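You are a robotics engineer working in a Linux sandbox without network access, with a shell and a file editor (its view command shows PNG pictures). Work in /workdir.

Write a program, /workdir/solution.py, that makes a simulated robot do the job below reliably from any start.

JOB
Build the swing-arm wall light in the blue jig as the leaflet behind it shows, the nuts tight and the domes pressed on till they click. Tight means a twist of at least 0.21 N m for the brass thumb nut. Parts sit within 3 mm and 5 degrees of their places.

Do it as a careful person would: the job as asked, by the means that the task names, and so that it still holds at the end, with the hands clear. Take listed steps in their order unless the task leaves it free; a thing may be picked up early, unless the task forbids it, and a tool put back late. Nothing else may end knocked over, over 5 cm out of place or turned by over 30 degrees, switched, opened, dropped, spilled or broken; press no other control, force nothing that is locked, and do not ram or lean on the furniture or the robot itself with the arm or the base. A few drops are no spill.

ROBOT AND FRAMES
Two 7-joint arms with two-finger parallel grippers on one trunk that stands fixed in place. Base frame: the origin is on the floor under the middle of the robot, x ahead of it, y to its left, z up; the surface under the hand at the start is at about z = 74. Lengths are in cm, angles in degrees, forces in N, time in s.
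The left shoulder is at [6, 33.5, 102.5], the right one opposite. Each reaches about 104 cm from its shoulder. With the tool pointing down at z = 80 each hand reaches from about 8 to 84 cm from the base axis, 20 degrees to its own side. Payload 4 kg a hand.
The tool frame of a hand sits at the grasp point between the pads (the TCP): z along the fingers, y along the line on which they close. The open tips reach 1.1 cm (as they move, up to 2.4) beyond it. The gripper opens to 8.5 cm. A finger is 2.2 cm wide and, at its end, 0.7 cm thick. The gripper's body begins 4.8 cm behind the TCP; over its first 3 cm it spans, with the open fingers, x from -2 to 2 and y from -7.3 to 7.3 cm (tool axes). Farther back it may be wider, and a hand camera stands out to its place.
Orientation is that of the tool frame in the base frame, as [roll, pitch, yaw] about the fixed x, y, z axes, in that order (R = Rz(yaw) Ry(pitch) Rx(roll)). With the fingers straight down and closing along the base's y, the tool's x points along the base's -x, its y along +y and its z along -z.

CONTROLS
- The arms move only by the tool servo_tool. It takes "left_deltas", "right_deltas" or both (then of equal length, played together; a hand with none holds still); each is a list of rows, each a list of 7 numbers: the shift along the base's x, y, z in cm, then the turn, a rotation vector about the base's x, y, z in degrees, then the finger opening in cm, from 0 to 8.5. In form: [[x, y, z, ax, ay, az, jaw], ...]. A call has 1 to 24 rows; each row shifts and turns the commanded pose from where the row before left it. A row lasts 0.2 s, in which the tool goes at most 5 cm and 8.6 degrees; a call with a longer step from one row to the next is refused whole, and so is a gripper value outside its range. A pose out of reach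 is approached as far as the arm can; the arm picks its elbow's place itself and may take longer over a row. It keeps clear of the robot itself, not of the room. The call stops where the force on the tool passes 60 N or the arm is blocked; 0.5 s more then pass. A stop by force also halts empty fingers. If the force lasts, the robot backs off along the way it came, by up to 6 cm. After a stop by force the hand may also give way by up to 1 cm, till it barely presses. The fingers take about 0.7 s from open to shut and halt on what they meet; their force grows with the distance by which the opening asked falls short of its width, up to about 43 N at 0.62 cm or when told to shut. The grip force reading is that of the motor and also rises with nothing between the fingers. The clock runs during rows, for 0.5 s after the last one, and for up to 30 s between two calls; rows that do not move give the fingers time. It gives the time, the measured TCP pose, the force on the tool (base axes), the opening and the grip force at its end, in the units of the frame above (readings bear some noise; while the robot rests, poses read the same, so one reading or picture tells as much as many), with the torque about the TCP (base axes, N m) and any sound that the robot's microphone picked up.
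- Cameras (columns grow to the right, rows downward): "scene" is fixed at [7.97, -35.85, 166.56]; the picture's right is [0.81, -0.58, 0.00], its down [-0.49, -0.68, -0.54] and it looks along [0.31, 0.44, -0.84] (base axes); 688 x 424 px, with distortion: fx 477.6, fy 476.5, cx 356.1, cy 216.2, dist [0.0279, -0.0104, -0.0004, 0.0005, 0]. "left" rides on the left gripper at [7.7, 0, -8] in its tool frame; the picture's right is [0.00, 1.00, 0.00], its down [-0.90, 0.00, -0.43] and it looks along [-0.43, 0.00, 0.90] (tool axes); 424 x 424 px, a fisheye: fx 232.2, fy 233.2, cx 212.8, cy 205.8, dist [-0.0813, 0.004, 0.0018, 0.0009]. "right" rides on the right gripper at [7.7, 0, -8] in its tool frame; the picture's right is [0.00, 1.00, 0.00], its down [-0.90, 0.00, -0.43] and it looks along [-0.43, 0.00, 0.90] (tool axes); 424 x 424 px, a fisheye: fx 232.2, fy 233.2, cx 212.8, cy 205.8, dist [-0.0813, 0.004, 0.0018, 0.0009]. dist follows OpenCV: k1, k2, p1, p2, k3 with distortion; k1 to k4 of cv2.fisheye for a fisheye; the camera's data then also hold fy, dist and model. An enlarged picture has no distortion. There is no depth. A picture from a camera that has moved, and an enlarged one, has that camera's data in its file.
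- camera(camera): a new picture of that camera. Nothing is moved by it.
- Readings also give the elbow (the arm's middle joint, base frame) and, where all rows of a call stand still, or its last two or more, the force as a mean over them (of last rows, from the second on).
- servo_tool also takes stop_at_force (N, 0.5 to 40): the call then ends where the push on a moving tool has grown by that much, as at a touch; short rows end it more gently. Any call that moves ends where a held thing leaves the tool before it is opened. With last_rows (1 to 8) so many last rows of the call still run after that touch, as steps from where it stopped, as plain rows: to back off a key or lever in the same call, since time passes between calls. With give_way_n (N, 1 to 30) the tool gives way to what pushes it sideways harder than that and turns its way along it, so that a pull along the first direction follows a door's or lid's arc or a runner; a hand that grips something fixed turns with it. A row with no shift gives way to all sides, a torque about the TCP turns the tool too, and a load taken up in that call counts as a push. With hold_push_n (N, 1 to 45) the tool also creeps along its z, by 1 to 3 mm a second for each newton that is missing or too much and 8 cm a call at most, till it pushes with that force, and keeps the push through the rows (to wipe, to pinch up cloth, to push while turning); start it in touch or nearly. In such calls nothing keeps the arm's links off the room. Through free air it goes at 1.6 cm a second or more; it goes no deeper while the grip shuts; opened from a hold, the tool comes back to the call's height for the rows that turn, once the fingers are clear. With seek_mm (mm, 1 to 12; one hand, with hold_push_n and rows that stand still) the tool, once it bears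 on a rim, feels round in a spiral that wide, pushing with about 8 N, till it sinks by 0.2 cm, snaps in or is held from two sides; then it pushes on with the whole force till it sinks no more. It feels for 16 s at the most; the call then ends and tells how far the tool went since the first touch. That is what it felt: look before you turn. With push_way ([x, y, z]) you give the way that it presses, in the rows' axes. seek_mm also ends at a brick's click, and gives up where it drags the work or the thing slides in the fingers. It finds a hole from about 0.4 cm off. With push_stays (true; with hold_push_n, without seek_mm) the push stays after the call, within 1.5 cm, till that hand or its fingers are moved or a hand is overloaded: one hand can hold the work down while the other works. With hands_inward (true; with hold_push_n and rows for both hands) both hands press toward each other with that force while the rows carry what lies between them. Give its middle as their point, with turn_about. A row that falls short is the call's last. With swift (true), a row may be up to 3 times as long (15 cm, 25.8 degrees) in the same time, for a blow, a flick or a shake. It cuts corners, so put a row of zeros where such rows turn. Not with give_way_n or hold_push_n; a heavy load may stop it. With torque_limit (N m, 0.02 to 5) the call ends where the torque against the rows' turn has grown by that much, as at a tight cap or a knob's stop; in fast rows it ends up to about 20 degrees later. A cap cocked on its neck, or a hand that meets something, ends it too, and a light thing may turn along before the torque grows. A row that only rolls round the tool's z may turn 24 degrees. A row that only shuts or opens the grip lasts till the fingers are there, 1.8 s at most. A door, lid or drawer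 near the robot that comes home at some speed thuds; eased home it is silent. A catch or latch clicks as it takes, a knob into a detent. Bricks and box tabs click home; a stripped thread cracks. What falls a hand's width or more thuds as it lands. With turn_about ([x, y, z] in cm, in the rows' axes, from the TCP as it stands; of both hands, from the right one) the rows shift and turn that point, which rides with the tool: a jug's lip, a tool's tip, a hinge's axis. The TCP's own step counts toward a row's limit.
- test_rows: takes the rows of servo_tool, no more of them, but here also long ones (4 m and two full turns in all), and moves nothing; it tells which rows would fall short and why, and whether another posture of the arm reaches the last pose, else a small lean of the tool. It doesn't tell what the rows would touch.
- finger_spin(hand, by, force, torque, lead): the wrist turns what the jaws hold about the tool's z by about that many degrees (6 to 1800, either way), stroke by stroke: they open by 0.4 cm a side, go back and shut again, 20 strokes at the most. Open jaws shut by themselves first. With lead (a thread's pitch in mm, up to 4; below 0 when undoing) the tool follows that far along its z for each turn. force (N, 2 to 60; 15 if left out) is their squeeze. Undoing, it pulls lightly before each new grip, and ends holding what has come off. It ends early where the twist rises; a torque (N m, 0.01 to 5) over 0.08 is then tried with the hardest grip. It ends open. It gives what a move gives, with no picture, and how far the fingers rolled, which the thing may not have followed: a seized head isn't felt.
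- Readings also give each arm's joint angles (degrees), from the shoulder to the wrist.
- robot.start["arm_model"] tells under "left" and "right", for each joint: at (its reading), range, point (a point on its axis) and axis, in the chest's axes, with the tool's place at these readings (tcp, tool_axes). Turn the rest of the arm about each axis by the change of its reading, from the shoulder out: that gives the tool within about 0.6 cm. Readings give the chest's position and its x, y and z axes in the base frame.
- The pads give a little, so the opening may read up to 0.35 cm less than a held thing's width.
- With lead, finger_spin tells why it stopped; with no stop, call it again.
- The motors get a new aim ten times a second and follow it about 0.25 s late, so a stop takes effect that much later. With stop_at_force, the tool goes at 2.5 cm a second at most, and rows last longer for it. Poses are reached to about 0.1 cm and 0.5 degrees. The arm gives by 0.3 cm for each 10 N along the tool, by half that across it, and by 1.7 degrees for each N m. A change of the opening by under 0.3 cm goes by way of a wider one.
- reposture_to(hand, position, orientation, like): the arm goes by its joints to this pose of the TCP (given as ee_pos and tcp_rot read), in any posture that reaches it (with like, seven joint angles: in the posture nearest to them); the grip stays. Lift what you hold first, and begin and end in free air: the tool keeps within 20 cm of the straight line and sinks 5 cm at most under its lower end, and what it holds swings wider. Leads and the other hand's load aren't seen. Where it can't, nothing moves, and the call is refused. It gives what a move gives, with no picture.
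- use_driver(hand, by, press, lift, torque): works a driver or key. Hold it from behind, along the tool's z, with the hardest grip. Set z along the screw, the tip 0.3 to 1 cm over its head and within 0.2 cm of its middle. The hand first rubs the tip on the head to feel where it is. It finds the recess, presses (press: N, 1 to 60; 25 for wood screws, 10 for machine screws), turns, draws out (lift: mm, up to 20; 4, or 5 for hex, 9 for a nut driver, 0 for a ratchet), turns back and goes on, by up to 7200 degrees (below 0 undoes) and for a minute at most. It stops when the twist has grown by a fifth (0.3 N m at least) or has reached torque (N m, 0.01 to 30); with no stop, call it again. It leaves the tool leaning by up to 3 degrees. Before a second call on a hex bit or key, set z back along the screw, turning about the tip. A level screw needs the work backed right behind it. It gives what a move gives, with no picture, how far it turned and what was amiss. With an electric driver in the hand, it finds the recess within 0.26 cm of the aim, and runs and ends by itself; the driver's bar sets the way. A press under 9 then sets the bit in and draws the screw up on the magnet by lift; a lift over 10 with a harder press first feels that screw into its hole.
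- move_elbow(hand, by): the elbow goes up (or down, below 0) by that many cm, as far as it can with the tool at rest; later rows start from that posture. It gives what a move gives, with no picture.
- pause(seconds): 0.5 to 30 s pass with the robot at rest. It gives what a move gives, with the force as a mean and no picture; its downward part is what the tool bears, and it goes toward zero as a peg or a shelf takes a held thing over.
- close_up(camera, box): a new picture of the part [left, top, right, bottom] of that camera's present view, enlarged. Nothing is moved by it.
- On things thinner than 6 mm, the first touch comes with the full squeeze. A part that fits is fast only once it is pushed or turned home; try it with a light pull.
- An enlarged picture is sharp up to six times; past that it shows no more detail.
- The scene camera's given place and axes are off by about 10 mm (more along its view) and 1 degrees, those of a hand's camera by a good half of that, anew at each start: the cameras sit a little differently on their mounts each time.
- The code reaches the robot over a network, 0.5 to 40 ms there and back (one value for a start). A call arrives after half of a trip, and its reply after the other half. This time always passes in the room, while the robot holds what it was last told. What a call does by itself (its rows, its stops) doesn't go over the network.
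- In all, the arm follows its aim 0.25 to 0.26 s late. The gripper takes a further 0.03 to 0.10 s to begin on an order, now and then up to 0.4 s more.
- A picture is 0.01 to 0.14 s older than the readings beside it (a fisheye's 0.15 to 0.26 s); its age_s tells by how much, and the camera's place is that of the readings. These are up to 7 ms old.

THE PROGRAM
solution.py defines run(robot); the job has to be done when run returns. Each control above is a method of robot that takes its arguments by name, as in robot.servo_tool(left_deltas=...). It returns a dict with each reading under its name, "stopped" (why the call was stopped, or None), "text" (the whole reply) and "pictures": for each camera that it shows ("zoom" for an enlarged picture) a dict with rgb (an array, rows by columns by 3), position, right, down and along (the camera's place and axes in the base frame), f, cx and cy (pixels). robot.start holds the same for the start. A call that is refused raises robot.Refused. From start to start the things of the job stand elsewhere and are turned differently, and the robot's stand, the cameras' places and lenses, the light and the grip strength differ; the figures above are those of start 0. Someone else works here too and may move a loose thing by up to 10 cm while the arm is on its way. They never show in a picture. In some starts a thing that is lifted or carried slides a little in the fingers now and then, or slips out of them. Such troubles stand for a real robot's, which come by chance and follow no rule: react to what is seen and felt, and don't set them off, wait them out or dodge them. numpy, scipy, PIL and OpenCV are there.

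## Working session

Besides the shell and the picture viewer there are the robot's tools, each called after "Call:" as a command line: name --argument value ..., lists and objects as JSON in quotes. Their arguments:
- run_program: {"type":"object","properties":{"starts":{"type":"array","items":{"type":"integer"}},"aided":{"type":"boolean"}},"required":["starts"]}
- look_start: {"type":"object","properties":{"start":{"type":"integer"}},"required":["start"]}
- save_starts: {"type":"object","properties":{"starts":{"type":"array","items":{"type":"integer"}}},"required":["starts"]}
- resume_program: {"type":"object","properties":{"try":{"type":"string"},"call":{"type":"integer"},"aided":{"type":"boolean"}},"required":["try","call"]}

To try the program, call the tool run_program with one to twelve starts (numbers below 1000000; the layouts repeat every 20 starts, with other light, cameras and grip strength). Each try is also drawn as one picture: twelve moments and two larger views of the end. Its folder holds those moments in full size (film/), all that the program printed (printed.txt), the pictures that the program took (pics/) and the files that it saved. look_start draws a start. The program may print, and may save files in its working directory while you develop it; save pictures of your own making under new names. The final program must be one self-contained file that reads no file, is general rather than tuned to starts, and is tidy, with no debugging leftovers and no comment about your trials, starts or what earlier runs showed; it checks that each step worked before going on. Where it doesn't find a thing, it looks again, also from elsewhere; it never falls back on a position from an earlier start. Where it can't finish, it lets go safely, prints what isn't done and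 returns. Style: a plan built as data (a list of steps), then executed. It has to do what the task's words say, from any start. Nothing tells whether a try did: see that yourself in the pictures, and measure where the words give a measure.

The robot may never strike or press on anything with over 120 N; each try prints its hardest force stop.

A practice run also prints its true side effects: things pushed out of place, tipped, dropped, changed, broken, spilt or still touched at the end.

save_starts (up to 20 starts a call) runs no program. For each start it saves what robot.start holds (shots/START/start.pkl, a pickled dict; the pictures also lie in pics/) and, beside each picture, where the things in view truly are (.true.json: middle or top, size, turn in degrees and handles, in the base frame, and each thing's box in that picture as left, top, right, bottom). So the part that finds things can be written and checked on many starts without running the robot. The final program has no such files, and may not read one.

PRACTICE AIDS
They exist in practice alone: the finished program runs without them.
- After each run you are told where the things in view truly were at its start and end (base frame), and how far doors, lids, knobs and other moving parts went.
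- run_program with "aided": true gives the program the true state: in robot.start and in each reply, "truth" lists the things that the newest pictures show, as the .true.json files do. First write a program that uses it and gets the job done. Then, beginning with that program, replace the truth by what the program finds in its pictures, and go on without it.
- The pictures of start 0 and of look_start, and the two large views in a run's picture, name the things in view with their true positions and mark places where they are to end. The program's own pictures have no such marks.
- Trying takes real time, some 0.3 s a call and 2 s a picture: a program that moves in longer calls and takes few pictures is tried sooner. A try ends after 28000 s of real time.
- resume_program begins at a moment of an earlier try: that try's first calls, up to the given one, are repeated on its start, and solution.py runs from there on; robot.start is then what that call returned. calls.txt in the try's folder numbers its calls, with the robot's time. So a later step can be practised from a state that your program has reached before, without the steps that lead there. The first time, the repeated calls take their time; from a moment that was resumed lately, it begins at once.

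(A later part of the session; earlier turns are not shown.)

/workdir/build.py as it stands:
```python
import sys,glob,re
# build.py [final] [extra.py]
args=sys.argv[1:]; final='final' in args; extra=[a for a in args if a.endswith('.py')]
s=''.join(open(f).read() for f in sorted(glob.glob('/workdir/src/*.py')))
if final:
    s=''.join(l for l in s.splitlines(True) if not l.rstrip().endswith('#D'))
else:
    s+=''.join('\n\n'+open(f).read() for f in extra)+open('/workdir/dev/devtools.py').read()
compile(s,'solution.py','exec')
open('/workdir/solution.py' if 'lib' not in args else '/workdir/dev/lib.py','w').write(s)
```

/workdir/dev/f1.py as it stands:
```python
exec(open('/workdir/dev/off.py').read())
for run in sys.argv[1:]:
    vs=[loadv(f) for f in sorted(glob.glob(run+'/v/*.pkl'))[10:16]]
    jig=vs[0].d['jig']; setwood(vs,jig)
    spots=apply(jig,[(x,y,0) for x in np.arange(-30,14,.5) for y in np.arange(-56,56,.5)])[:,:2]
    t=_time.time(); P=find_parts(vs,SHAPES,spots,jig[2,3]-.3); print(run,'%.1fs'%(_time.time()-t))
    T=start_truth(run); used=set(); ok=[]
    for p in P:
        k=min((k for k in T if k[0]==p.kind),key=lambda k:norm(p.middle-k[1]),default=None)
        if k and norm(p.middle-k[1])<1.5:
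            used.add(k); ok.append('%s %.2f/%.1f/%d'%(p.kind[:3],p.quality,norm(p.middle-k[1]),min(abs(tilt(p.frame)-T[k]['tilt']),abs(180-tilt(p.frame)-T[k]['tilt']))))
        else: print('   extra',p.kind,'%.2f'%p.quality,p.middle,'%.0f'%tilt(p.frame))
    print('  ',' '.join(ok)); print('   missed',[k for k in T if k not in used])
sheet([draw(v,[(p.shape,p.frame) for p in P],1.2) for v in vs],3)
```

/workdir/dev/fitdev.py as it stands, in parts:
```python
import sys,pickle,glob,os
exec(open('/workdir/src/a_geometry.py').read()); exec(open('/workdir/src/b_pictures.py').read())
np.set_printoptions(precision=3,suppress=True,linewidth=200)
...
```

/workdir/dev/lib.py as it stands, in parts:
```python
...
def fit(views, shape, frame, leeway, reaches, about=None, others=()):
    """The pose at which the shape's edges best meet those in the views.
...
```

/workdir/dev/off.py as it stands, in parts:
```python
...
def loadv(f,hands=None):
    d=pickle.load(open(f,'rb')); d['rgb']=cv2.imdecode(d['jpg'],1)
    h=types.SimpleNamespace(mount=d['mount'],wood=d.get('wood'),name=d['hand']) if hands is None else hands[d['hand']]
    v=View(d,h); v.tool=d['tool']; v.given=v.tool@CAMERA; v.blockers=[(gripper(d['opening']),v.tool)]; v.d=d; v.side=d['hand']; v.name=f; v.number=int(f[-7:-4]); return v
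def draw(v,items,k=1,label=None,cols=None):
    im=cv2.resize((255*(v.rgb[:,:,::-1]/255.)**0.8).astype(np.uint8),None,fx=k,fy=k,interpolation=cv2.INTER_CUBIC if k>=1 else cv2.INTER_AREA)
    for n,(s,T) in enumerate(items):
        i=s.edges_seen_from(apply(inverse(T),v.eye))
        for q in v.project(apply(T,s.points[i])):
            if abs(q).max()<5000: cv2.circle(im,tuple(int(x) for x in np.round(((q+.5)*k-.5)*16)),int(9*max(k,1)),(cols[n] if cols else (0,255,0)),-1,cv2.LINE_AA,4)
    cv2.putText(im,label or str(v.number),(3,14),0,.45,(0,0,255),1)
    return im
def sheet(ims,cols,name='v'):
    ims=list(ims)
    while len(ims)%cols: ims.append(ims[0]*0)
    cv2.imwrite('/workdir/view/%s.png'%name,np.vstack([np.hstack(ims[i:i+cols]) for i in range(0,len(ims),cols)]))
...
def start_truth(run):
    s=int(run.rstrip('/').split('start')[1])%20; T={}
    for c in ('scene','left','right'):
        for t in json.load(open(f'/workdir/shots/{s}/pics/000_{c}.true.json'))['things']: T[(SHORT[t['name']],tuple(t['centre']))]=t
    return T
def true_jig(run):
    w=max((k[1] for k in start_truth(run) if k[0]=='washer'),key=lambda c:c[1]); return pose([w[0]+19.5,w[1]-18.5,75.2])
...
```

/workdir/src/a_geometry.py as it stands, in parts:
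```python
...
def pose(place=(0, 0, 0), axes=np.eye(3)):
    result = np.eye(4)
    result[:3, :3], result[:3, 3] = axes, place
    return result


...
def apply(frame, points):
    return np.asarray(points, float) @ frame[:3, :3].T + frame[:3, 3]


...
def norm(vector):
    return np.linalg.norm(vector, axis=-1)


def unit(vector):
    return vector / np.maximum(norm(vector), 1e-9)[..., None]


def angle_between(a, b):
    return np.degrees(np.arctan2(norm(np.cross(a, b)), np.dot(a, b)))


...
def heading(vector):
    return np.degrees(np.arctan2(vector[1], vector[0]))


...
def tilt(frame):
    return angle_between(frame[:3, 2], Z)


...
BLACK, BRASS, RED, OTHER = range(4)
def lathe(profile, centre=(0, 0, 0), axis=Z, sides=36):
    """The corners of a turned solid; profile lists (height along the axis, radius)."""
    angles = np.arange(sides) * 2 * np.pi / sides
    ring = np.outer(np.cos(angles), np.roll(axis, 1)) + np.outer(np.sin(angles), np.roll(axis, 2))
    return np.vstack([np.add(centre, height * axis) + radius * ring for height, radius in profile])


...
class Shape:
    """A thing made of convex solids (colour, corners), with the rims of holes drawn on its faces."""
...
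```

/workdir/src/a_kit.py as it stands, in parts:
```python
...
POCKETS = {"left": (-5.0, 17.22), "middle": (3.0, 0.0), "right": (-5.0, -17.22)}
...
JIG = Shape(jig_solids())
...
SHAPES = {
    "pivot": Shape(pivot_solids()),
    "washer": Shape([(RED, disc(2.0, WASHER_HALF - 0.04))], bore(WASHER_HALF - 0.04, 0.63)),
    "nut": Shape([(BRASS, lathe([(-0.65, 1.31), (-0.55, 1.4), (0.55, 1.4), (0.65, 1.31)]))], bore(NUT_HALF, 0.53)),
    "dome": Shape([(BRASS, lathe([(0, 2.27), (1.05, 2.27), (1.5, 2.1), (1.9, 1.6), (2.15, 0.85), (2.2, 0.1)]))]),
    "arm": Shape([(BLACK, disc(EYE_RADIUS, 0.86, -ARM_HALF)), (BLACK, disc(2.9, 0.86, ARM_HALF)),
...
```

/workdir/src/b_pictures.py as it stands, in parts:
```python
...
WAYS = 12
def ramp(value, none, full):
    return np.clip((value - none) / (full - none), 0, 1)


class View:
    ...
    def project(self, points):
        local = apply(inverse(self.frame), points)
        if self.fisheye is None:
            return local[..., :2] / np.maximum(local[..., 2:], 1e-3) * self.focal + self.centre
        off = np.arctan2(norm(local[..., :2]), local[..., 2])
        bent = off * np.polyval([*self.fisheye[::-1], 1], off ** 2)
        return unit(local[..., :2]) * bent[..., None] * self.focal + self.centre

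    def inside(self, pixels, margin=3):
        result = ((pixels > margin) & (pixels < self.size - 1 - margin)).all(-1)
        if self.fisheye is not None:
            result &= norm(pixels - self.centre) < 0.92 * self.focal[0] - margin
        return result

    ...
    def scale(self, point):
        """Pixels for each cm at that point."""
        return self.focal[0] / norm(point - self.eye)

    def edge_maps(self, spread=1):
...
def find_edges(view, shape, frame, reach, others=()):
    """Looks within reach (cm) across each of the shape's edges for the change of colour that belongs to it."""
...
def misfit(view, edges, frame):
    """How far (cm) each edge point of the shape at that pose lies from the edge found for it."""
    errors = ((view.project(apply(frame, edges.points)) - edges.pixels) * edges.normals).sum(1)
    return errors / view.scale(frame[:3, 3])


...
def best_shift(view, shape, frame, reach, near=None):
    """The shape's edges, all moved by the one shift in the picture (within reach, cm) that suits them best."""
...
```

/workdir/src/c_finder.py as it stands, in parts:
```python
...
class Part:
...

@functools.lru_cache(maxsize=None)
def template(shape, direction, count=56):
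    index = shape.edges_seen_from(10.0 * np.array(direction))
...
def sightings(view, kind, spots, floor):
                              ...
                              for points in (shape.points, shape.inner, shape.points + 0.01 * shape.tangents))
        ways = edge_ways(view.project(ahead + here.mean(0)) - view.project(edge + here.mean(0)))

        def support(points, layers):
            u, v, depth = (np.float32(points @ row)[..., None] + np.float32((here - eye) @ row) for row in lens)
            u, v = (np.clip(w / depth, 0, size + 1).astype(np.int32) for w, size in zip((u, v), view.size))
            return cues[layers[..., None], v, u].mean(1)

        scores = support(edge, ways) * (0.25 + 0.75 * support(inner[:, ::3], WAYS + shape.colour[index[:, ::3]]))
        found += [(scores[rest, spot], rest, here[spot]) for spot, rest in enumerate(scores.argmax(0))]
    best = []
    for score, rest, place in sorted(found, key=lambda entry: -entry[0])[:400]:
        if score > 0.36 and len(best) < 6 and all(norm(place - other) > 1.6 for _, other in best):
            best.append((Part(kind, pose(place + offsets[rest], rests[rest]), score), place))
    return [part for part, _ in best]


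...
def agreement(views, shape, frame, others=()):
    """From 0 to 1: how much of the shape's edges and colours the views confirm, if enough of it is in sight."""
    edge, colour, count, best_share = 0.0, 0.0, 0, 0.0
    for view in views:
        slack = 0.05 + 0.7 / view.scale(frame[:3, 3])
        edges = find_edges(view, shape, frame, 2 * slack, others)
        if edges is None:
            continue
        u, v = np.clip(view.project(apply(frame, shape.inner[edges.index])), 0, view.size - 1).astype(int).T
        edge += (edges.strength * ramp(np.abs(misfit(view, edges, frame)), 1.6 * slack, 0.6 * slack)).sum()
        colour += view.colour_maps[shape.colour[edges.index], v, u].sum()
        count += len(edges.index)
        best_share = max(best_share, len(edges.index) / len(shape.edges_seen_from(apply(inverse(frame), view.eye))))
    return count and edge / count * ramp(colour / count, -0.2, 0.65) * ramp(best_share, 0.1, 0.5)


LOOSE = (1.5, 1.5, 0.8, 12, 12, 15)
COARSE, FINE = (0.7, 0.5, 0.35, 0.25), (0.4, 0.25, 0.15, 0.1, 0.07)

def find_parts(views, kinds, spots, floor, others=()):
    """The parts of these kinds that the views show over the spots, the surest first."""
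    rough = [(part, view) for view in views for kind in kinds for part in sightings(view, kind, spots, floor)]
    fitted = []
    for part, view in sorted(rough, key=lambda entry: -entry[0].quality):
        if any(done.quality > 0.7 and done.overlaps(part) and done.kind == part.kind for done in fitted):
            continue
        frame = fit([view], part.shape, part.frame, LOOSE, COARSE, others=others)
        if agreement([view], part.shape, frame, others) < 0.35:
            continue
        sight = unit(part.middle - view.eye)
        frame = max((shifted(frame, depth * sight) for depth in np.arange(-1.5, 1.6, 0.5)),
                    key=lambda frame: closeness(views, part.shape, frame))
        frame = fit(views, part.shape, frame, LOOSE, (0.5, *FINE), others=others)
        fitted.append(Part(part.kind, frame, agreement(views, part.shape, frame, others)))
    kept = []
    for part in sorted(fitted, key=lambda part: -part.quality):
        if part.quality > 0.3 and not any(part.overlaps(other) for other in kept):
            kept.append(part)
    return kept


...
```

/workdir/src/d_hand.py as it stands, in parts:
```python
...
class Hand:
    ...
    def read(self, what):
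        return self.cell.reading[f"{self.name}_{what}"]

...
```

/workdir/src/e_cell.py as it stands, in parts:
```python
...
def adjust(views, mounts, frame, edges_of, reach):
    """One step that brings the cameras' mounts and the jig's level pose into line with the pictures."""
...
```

View /workdir/view/v.png

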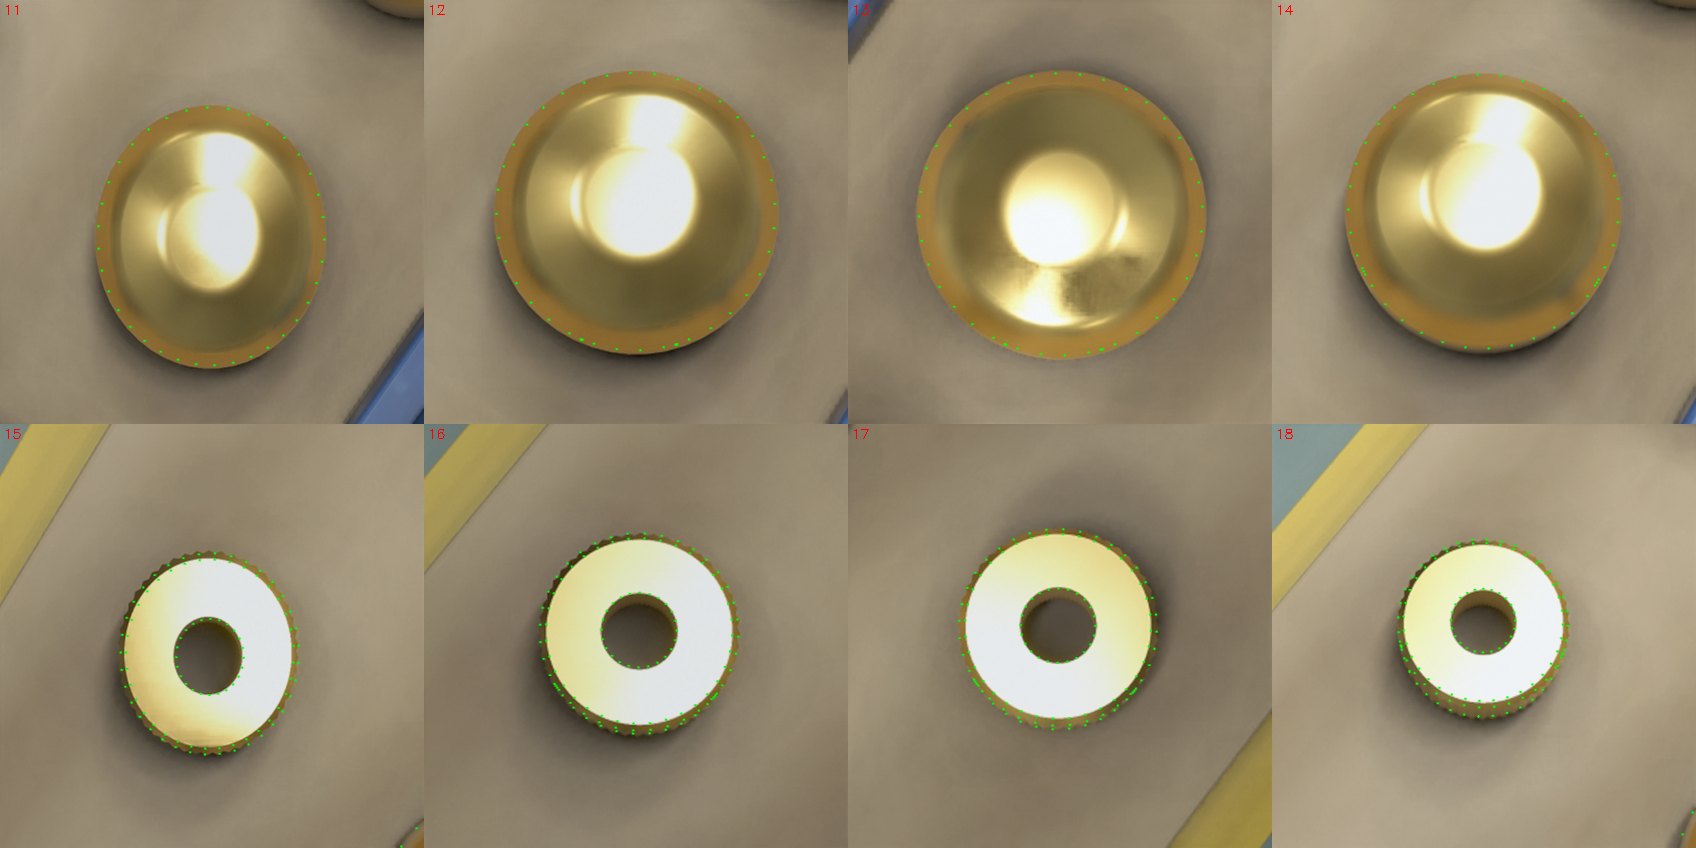

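```bash
cd /workdir; cat > dev/s5.py <<'E'
exec(open('/workdir/dev/off.py').read())
items=[]
for run in ['runs/007_start4']+['runs/008_start%d'%k for k in(0,3,9,10,16)]:
    vs=[loadv(f) for f in sorted(glob.glob(run+'/v/*.pkl'))]
    T=start_truth(run)
    fin={v.side:v.hand.mount for v in vs[10:]}
    for v in vs:
        v.hand.mount=fin[v.side]
        for k in T:
            if k[0]=='dome':
                f=pose(np.array(k[1])-1.1*Z); q=v.project(apply(f,SHAPES['dome'].corners))
                if v.inside(q).all(): items.append((v,f,angle_between(v.eye-f[:3,3],Z)))
items.sort(key=lambda e:-e[2]); print(len(items),[int(e[2]) for e in items])
def mk(p): return Shape([(BRASS,lathe([(0,p[0]),(p[1],p[0]),(p[2],p[3]),(2.2,.87)]))])
def cost(p):
    s=mk(p); c=[]
    for v,f,a in items[:30]:
        g=fit([v],s,f,(.2,.2,.01,.01,.01,.01),(.2,.1)); e=find_edges(v,s,g,.2); c.append(np.minimum(abs(misfit(v,e,g)),.12).mean())
    return np.mean(c)
from scipy.optimize import minimize
r=minimize(cost,[2.29,1.2,1.7,1.95],method='Nelder-Mead',options=dict(maxfev=70,initial_simplex=np.array([2.29,1.2,1.7,1.95])+np.vstack([np.zeros(4),np.diag([.03,-.4,-.2,.1])]))); print(r.x,r.fun)
ims=[]
for v,f,a in items[:12]:
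    im=draw(v,[(mk(r.x),f)],3); c=((v.project(f[:3,3]+Z)+.5)*3).astype(int); h=int(3*4*v.scale(f[:3,3]))
    im=cv2.copyMakeBorder(im,300,300,300,300,0); ims.append(cv2.resize(im[c[1]-h+300:c[1]+h+300,c[0]-h+300:c[0]+h+300],(300,300)))
sheet(ims,6)
E
python3 dev/s5.py
```

```text
49 [67, 66, 66, 65, 30, 29, 29, 29, 25, 25, 25, 25, 25, 24, 23, 23, 22, 21, 19, 19, 18, 18, 18, 17, 17, 17, 17, 16, 16, 13, 13, 12, 12, 11, 11, 10, 10, 10, 10, 9, 9, 8, 8, 7, 7, 7, 7, 7, 7]
[2.28 1.2  1.68 2.01] 0.050909595647474666
```

View /workdir/view/v.png

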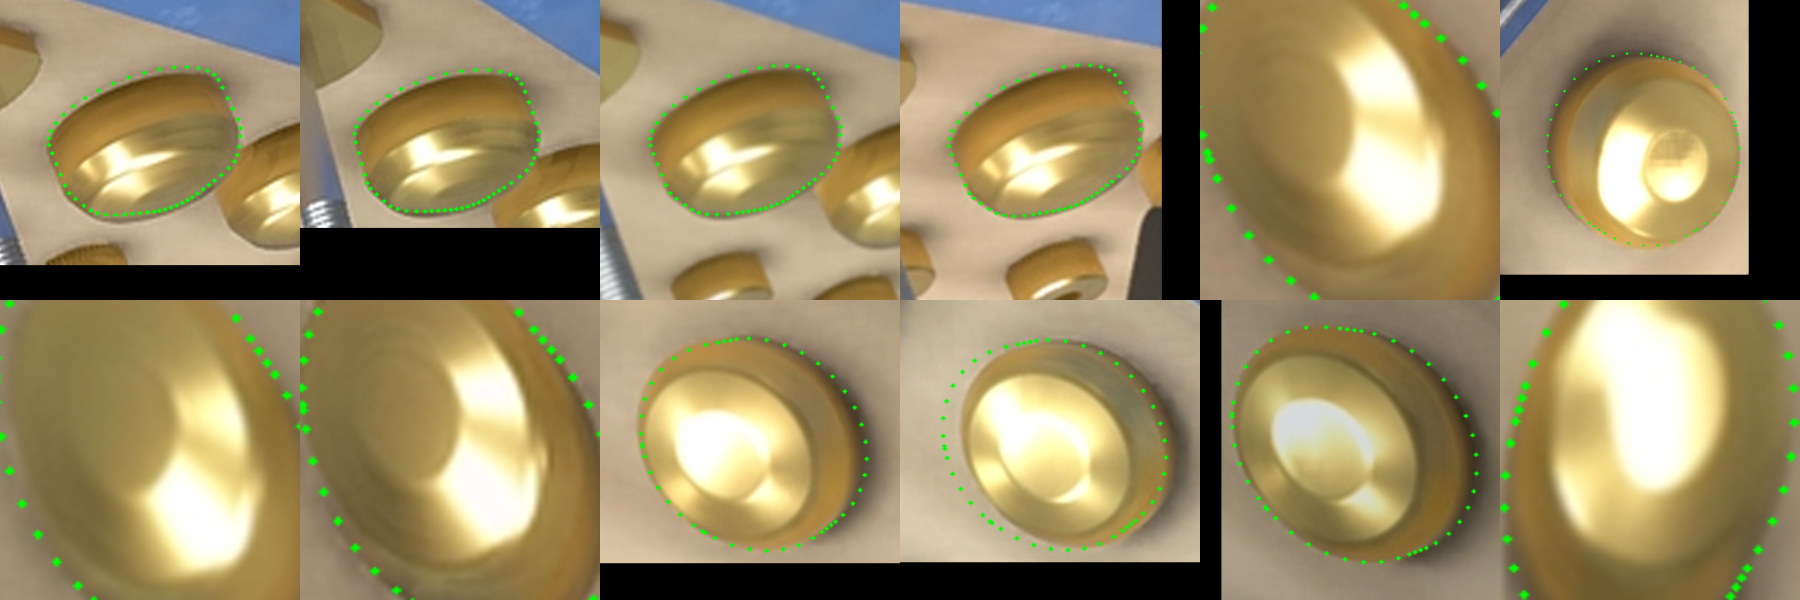

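```bash
cd /workdir; python3 - <<'E'
s=open('src/a_kit.py').read()
s=s.replace("[(0, 2.27), (1.05, 2.27), (1.5, 2.1), (1.9, 1.6), (2.15, 0.85), (2.2, 0.1)]","[(0, 2.28), (1.05, 2.28), (1.85, 1.8), (2.2, 0.87)]")
open('src/a_kit.py','w').write(s)
s=open('src/b_pictures.py').read()
s=s.replace('''        return self.focal[0] / norm(point - self.eye)
''','''        sight = point - self.eye
        slant = 1.0 if self.fisheye is not None else max(unit(sight) @ self.given[:3, 2], 0.5)
        return self.focal[0] / norm(sight) / slant ** 1.5
''')
open('src/b_pictures.py','w').write(s)
s=open('src/c_finder.py').read()
s=s.replace('''        scores = support(edge, ways) * (0.25 + 0.75 * support(inner[:, ::3], WAYS + shape.colour[index[:, ::3]]))
''','''        scores = support(edge, ways) * (0.25 + 0.75 * support(inner[:, ::3], WAYS + shape.colour[index[:, ::3]]))
        scores *= np.array([likelihood(kind, axes) for axes in rests])[:, None]
''')
s=s.replace('''        scores *= np.array([likelihood(kind, axes) for axes in rests])[:, None]
''','''        scores *= likelihood(kind, rests[:, 2, 2])[:, None]
''')
s=s.replace('''@functools.lru_cache(maxsize=None)
def template''','''def likelihood(kind, upright):
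    """How usual it is for such a part to rest with this cosine of tilt."""
    usual = np.cos(np.radians(40 if kind in ("pivot", "lamp", "bracket") else 8))
    return np.where((upright if kind in ("pivot", "dome") else np.abs(upright)) > usual, 1.0, 0.8)


@functools.lru_cache(maxsize=None)
def template''')
s=s.replace('''        edge += (edges.strength * ramp(np.abs(misfit(view, edges, frame)), 1.6 * slack, 0.6 * slack)).sum()
''','''        met = edges.strength * ramp(np.abs(misfit(view, edges, frame)), 1.6 * slack, 0.6 * slack)
        facing = (edges.normals @ lathe([(0, 1)], sides=16)[:8, :2].T) ** 4 + 0.01
        edge += len(met) * np.sqrt(met.mean() * (met @ facing / facing.sum(0)).min())
''')
s=s.replace('''        frame = fit([view], part.shape, part.frame, LOOSE, COARSE, others=others)
''','''        lean = 2 if part.kind in ("washer", "nut", "dome") and abs(part.frame[2, 2]) > 0.99 else 12
        leeway = (1.5, 1.5, 0.8, lean, lean, 15)
        frame = fit([view], part.shape, part.frame, leeway, COARSE, others=others)
''')
s=s.replace('''        frame = fit(views, part.shape, frame, LOOSE, (0.5, *FINE), others=others)
        fitted.append(Part(part.kind, frame, agreement(views, part.shape, frame, others)))
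''','''        frame = fit(views, part.shape, frame, leeway, (0.5, *FINE), others=others)
        quality = agreement(views, part.shape, frame, others) * likelihood(part.kind, frame[2, 2])
        fitted.append(Part(part.kind, frame, quality))
''').replace("LOOSE = (1.5, 1.5, 0.8, 12, 12, 15)\n","")
open('src/c_finder.py','w').write(s)
E
sed -i "s/else: print('   extra'/elif p.quality>.4: print('   extra'/" dev/f1.py
python3 build.py lib; python3 dev/f1.py runs/008_start{0,3,5} > /tmp/a & python3 dev/f1.py runs/007_start4 runs/008_start{9,16,10}; wait; cat /tmp/a
```

```text
runs/007_start4 17.8s
   extra nut 0.47 [55.78 40.75 75.85] 80
   extra nut 0.47 [ 33.63 -11.25  74.99] 0
   extra pivot 0.42 [23.03 24.55 77.3 ] 25
   extra nut 0.41 [57.2  41.25 76.45] 90
   arm 0.97/0.1/0 was 0.94/0.1/0 lam 0.91/0.4/0 piv 0.90/0.2/0 piv 0.90/0.1/0 bra 0.89/0.1/0 piv 0.87/0.1/0 arm 0.84/0.6/1 nut 0.83/0.6/0 dom 0.78/0.3/1 was 0.75/0.1/0 dom 0.74/0.5/0 was 0.74/0.2/0 nut 0.71/0.2/0 nut 0.70/0.1/0 dom 0.68/0.3/0 piv 0.46/1.2/28
   missed []
runs/008_start9 16.4s
   extra nut 0.57 [36.7  38.87 74.8 ] 75
   extra nut 0.51 [ 55.71 -46.71  75.76] 80
   extra nut 0.45 [ 25.17 -49.6   75.69] 104
   extra pivot 0.45 [ 60.56 -23.54  77.89] 25
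   extra nut 0.42 [ 33.51 -16.33  75.08] 0
   extra nut 0.41 [57.22 36.14 76.39] 80
   arm 0.97/0.1/0 was 0.95/0.2/0 piv 0.92/0.0/0 was 0.91/0.1/0 piv 0.89/0.1/0 was 0.89/0.2/0 arm 0.88/0.1/0 nut 0.87/0.2/0 nut 0.87/0.0/0 piv 0.85/0.1/0 bra 0.85/0.1/6 lam 0.84/0.2/0 nut 0.83/0.1/0 dom 0.80/0.3/1 dom 0.79/0.3/0 dom 0.76/0.3/1
   missed []
runs/008_start16 16.3s
   extra nut 0.59 [ 61.2  -34.94  74.3 ] 104
   extra pivot 0.58 [74.2  -1.51 79.99] 24
   extra bracket 0.49 [74.33  2.01 77.7 ] 25
   extra nut 0.46 [48.64 -1.37 74.47] 1
   extra nut 0.43 [41.18 53.81 75.28] 74
   extra pivot 0.42 [39.43 34.91 80.19] 25
   extra nut 0.42 [ 68.68 -34.64  75.59] 104
   extra nut 0.41 [47.67 -8.45 74.74] 0
   extra nut 0.41 [ 38.04 -32.78  74.79] 99
   extra pivot 0.40 [ 70.7  -30.46  75.19] 101
   arm 0.96/0.1/0 was 0.95/0.1/0 bra 0.94/0.1/0 nut 0.93/0.7/0 arm 0.93/0.1/0 nut 0.93/0.1/0 piv 0.92/0.1/0 piv 0.92/0.1/0 lam 0.90/0.1/0 was 0.88/0.1/0 piv 0.85/0.1/0 nut 0.84/0.1/0 was 0.81/0.1/1 dom 0.80/0.0/0 dom 0.77/0.2/0 dom 0.68/0.1/0
   missed []
runs/008_start10 16.1s
   extra nut 0.51 [ 49.87 -35.    74.35] 106
   extra nut 0.51 [ 63.22 -34.84  74.62] 103
   extra nut 0.50 [ 57.77 -34.87  74.57] 103
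   extra arm 0.48 [69.97  3.62 76.17] 0
   extra nut 0.45 [67.65 51.41 74.86] 85
   extra pivot 0.44 [36.04 -7.06 79.87] 22
   extra nut 0.42 [42.63 -8.45 74.69] 0
   arm 0.94/0.1/0 bra 0.92/0.1/1 arm 0.91/0.1/0 piv 0.91/0.0/0 piv 0.90/0.1/0 was 0.89/0.1/0 was 0.89/0.1/0 nut 0.84/0.2/0 nut 0.83/0.1/0 was 0.82/0.0/0 nut 0.81/0.1/1 piv 0.80/0.0/0 dom 0.74/0.1/0 dom 0.73/0.2/0 lam 0.72/0.2/0 dom 0.68/0.1/0
   missed []
runs/008_start0 17.7s
   extra nut 0.62 [67.93 51.04 74.6 ] 76
   extra nut 0.55 [65.53 51.11 77.  ] 80
   extra nut 0.51 [43.6  -1.25 74.81] 1
   extra nut 0.50 [ 63.61 -34.99  74.22] 102
   extra nut 0.45 [ 48.92 -34.95  74.31] 101
   extra nut 0.43 [42.68 -8.44 74.82] 1
   extra nut 0.43 [57.75 48.77 75.24] 107
   arm 0.98/0.0/0 was 0.96/0.0/0 bra 0.94/0.1/0 piv 0.94/0.0/0 arm 0.92/0.0/1 piv 0.91/0.0/0 nut 0.90/0.0/0 nut 0.89/0.1/0 was 0.89/0.0/0 was 0.89/0.0/0 nut 0.87/0.1/0 piv 0.86/0.1/0 lam 0.86/0.1/0 dom 0.81/0.1/0 dom 0.77/0.1/0 dom 0.74/0.2/1
   missed []
runs/008_start3 16.6s
   extra nut 0.59 [ 70.81 -47.7   75.43] 79
   extra nut 0.48 [72.41 36.32 76.21] 75
   arm 0.94/0.1/0 arm 0.94/0.1/0 bra 0.92/0.2/0 lam 0.91/0.1/0 piv 0.91/0.1/0 nut 0.90/0.1/0 piv 0.88/0.1/0 nut 0.88/0.2/0 was 0.88/0.2/0 nut 0.86/0.2/0 was 0.85/0.2/1 was 0.85/0.2/0 dom 0.82/0.2/0 piv 0.81/0.1/0 dom 0.79/0.1/0 dom 0.76/0.1/0 piv 0.38/1.5/25
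   missed []
runs/008_start5 17.2s
   extra nut 0.65 [ 55.2  -34.91  74.26] 104
   extra nut 0.54 [65.63 51.7  76.2 ] 81
   extra nut 0.47 [64.31 53.93 74.75] 76
   extra nut 0.47 [42.65 -8.23 75.18] 1
   extra nut 0.43 [33.42 34.65 76.68] 0
   extra nut 0.43 [43.57 -1.15 75.13] 0
   extra nut 0.42 [ 63.66 -34.47  76.15] 102
   extra nut 0.42 [36.43 53.94 74.45] 76
   arm 0.96/0.1/0 bra 0.92/0.2/1 nut 0.91/0.5/0 piv 0.90/0.7/0 was 0.89/0.1/0 arm 0.88/0.4/0 piv 0.85/0.2/0 nut 0.83/0.2/0 piv 0.81/0.5/0 nut 0.75/0.4/0 lam 0.74/0.3/5 dom 0.73/0.4/1 dom 0.69/0.5/0 was 0.69/0.5/0 dom 0.67/0.5/0 was 0.61/0.7/0 was 0.50/0.4/0
   missed []
```

```bash
cd /workdir; python3 dev/f1.py runs/008_start5 >/dev/null; cp view/v.png view/v2.png; python3 dev/f1.py runs/007_start4 > /dev/null; cat runs/008_start5/printed.txt runs/007_start4/printed.txt
```

```text
[0 0s] jig spotted 0.892 [56.26  9.5  75.2 ] 0.000
[32 47s] jig [56.54  9.49 75.12] 0.067 [-0.3   0.46 -0.61 -0.29  0.28  0.72] [-0.16  0.33  0.73  0.05 -0.09 -0.45]
real time 79 s, cpu 2 s, 16 views
[0 0s] jig spotted 0.924 [46.76  0.5  75.2 ] 0.000
[32 47s] jig [46.53 -0.51 75.34] 0.089 [-0.61 -0.01 -0.13  0.12 -0.37  0.28] [-0.01  0.06 -0.2   0.12  0.06 -0.06]
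real time 80 s, cpu 3 s, 16 views
```

View /workdir/view/v.png

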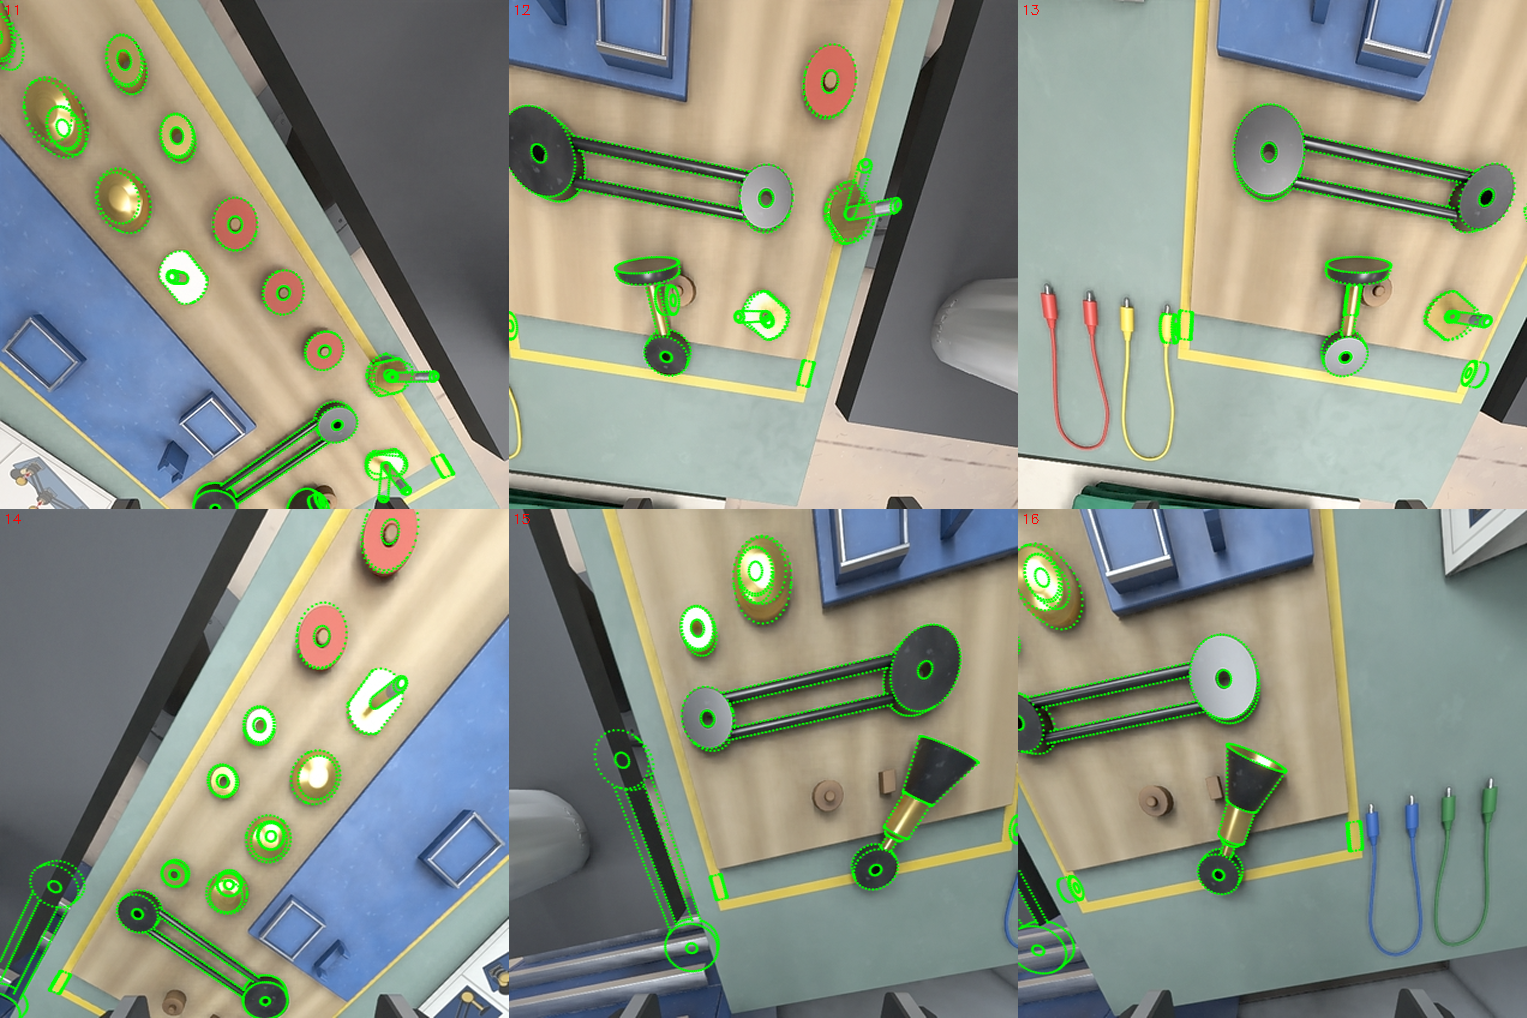

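```bash
cd /workdir; cat > dev/c2.py <<'E'
exec(open('/workdir/dev/off.py').read())
run=sys.argv[1]
H={s:types.SimpleNamespace(mount=np.zeros(6),wood=None) for s in('left','right')}
al=[loadv(f,H) for f in sorted(glob.glob(run+'/v/*.pkl'))]; vs=al[:10]
for v in al[10:]: H[v.side].mount[:]=v.d['mount']
jig=al[-1].d['jig']; print(true_jig(run)[:3,3],jig[:3,3],*[h.mount for h in H.values()])
sheet([draw(v,[(JIG,jig)],.95) for v in vs],5)
for reach in (.3,.3,.3,.2,.2,.2,.1,.1,.1,.07,.07):
    jig=adjust(al,[h.mount for h in H.values()],jig,lambda view, jig, reach: find_edges(view, JIG, jig, reach),reach)
print(jig[:3,3],heading(jig[:3,0]),*[h.mount for h in H.values()])
E
python3 dev/c2.py runs/008_start5
```

```text
[56.5  9.5 75.2] [56.54  9.49 75.12] [-0.3   0.46 -0.61 -0.29  0.28  0.72] [-0.16  0.33  0.73  0.05 -0.09 -0.45]
[56.5   9.49 75.15] -0.05855293987381753 [-0.31  0.45 -0.63 -0.34  0.29  0.8 ] [-0.23  0.44  0.98  0.43  0.01 -0.45]
```

View /workdir/view/v.png

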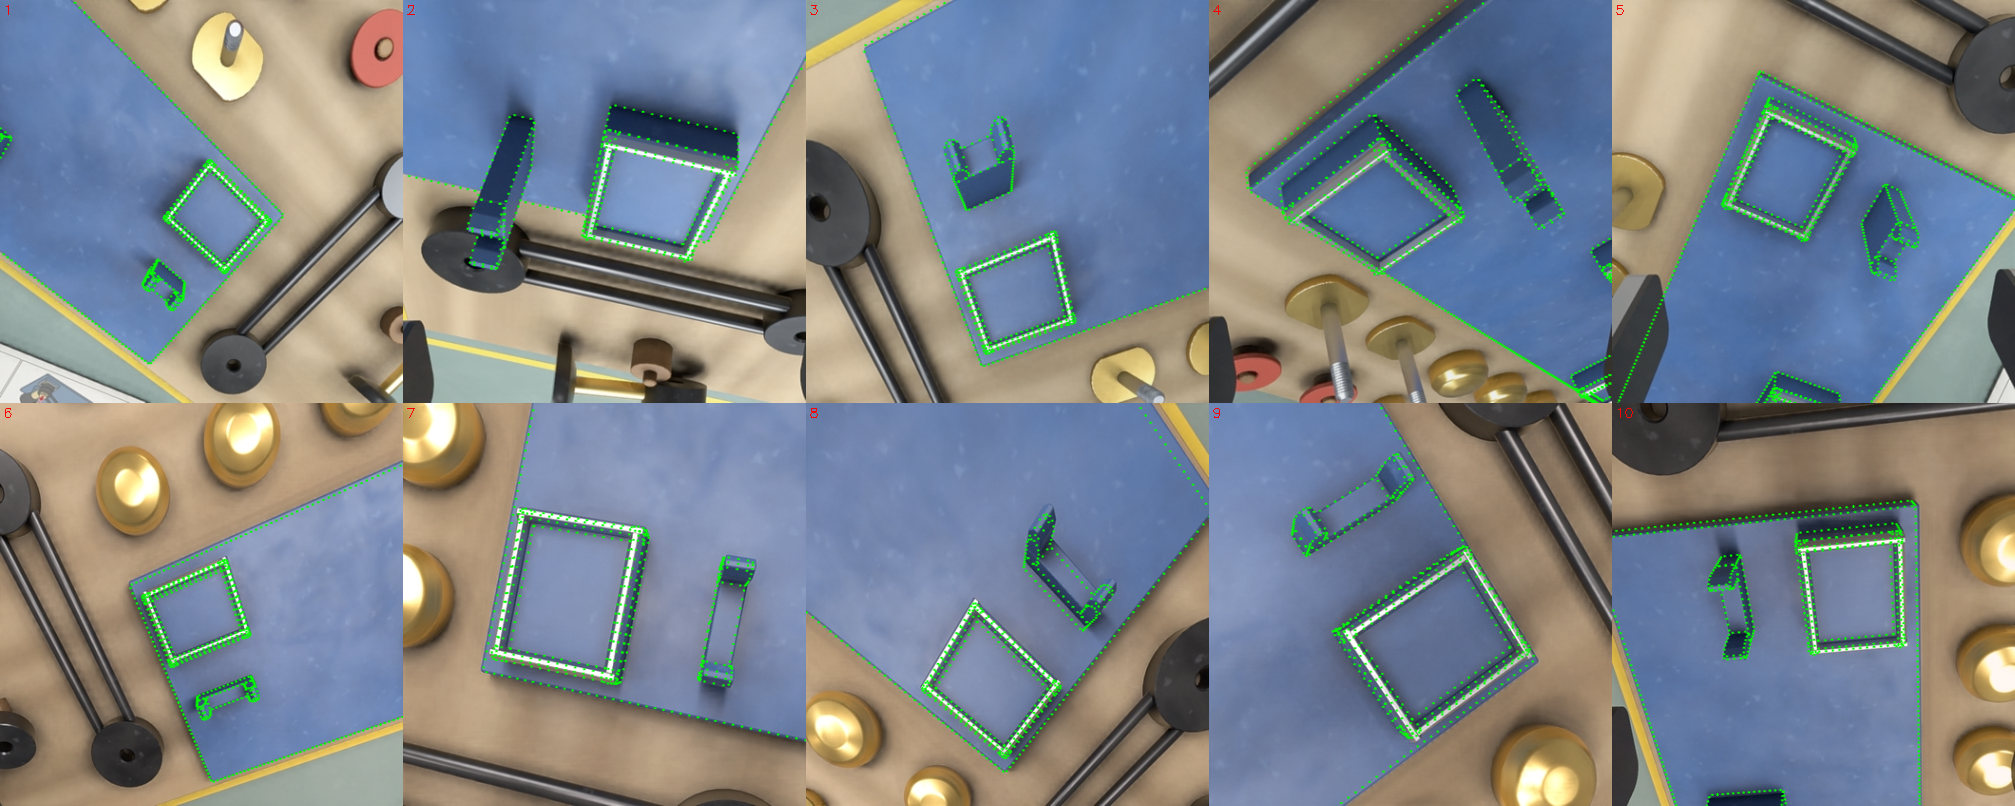

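```bash
cd /workdir; cat > dev/c3.py <<'E'
exec(open('/workdir/dev/off.py').read())
for run in ['runs/007_start4']+sorted(glob.glob('runs/008_*'))+['runs/010_start0']:
    H={s:types.SimpleNamespace(mount=np.zeros(6),wood=None) for s in('left','right')}
    vs=[loadv(f,H) for f in sorted(glob.glob(run+'/v/*.pkl'))[:10]]; mounts=[h.mount for h in H.values()]
    jig=vs[0].d['jig']; tj=true_jig(run)
    for v in vs: v.near=(np.r_[POCKETS[v.side],3.0]+2*X,5.5)
    for reach in (3,1.5,.8,.5,.4,.3,.3):
        jig=adjust(vs,mounts,jig,lambda view, jig, reach: best_shift(view, JIG, jig, max(reach,.6), view.near),reach*(1 if reach>.6 else .4))
    print(run[5:],jig[:3,3]-tj[:3,3],'%.2f'%heading(jig[:3,0]),*mounts)
    for reach in (.15,.1,.1,.07,.07,.07,.07,.07):
        jig=adjust(vs,mounts,jig,lambda view, jig, reach: find_edges(view, JIG, jig, reach),reach)
    print('           ',jig[:3,3]-tj[:3,3],'%.2f'%heading(jig[:3,0]),*mounts)
E
python3 dev/c3.py
```

```text
007_start4 [0.02 0.02 0.05] 0.05 [-0.49 -0.08  0.04  0.12 -0.62  0.03] [-0.37  0.07 -0.52 -0.09  0.4   0.32]
            [ 0.01  0.02 -0.01] 0.00 [-0.62 -0.1   0.03  0.07 -0.31  0.17] [-0.24  0.26 -0.51  0.32  0.03  0.23]
008_start0 [-0.05  0.02 -0.05] 0.12 [-0.41 -0.21 -0.33 -0.64  0.31  0.33] [-0.34  0.53  0.42 -0.37  0.47  0.38]
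            [-0.02 -0.    0.01] 0.02 [-0.22 -0.14 -0.68 -0.71 -0.01 -0.34] [-0.17  0.58  0.43 -0.3   0.08  0.08]
008_start10 [ 0.03  0.01 -0.07] -0.02 [-0.14 -0.35 -0.01 -0.3  -0.33  0.29] [-0.45  0.22  0.88 -0.59  0.7   0.8 ]
            [ 0.02 -0.01 -0.05] -0.02 [-0.11 -0.2  -0.02  0.   -0.37  0.27] [-0.38  0.35  1.08 -0.22  0.55  0.58]
008_start12 [ 0.09 -0.03  0.08] 0.26 [ 0.08  0.01  0.36 -0.19 -0.24 -0.11] [ 0.32 -0.14  0.62 -0.24  0.08 -0.23]
            [ 0.09 -0.02  0.15] 0.31 [ 0.02  0.09  0.65  0.1  -0.05 -0.12] [ 0.36 -0.    0.78  0.14  0.03 -0.2 ]
008_start16 [ 0.   -0.04  0.18] -0.01 [ 0.2   0.49  0.03  0.46 -0.07 -0.17] [-0.13 -0.27 -0.16 -0.78  0.63 -0.08]
            [0.01 0.01 0.01] -0.02 [ 0.    0.14  0.33 -0.06  0.4  -0.14] [-0.08 -0.16 -0.1  -0.43  0.6  -0.43]
008_start3 [-0.01  0.03  0.1 ] -0.02 [-0.25  0.31 -0.1  -0.2  -0.12  0.15] [-0.23 -0.33 -0.17  0.18  0.43 -0.08]
            [-0.01  0.05  0.01] 0.03 [-0.33  0.29  0.11 -0.09  0.11  0.21] [-0.17 -0.29 -0.17  0.31  0.31 -0.36]
008_start5 [ 0.05 -0.    0.1 ] 0.14 [-0.19  0.6  -0.53 -0.05  0.01  0.62] [-0.08  0.19  0.47 -0.39 -0.37 -0.15]
            [ 0.03 -0.02 -0.02] 0.05 [-0.26  0.49 -0.63 -0.25  0.18  0.73] [-0.13  0.36  0.73  0.07 -0.16 -0.46]
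008_start7 [-0.01  0.02  0.03] 0.00 [-0.32  0.01 -0.56 -0.   -0.1   0.27] [ 0.3   0.11 -0.28 -0.35  0.45  0.06]
            [ 0.01  0.04 -0.05] 0.02 [-0.32 -0.12 -0.47 -0.21 -0.01  0.07] [ 0.4   0.16 -0.3  -0.31  0.31 -0.15]
008_start9 [-0.01  0.01  0.05] 0.05 [ 0.49 -0.08  0.23 -0.79  0.12  0.33] [ 0.06  0.07  0.4   0.34 -0.15 -0.1 ]
            [-0.    0.03  0.07] 0.05 [ 0.4  -0.08  0.23 -0.77  0.42  0.17] [ 0.06 -0.04  0.45  0.14 -0.07 -0.3 ]
010_start0 [-0.04  0.01 -0.05] 0.10 [-0.29 -0.1  -0.44 -0.37  0.08 -0.09] [-0.27  0.52  0.41 -0.45  0.33  0.26]
            [-0.02  0.01 -0.01] 0.02 [-0.25 -0.06 -0.64 -0.51  0.1  -0.38] [-0.17  0.62  0.43 -0.21  0.05  0.1 ]
```

```bash
cd /workdir; sed -e "s/for run in .*/for run in sys.argv[1:]:/" dev/c3.py > dev/c4.py; cat >> dev/c4.py <<'E'
for v in vs:
    e=best_shift(v,JIG,jig,1,v.near); print(v.number,(e.pixels-v.project(apply(jig,e.points))).mean(0)/v.scale(apply(jig,v.near[0])))
sheet([draw(v,[(JIG,jig)],.95) for v in vs],5)
E
python3 dev/c4.py runs/008_start12
```

```text
008_start12 [ 0.09 -0.03  0.08] 0.26 [ 0.08  0.01  0.36 -0.19 -0.24 -0.11] [ 0.32 -0.14  0.62 -0.24  0.08 -0.23]
            [ 0.09 -0.02  0.15] 0.31 [ 0.02  0.09  0.65  0.1  -0.05 -0.12] [ 0.36 -0.    0.78  0.14  0.03 -0.2 ]
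1 [0.06 0.  ]
2 [0.04 0.  ]
3 [-0.05  0.05]
4 [ 0.   -0.04]
5 [ 0.   -0.05]
6 [-0.13 -0.45]
7 [-0.11 -0.04]
8 [-0.14 -0.23]
9 [0. 0.]
10 [ 0.09 -0.05]
```

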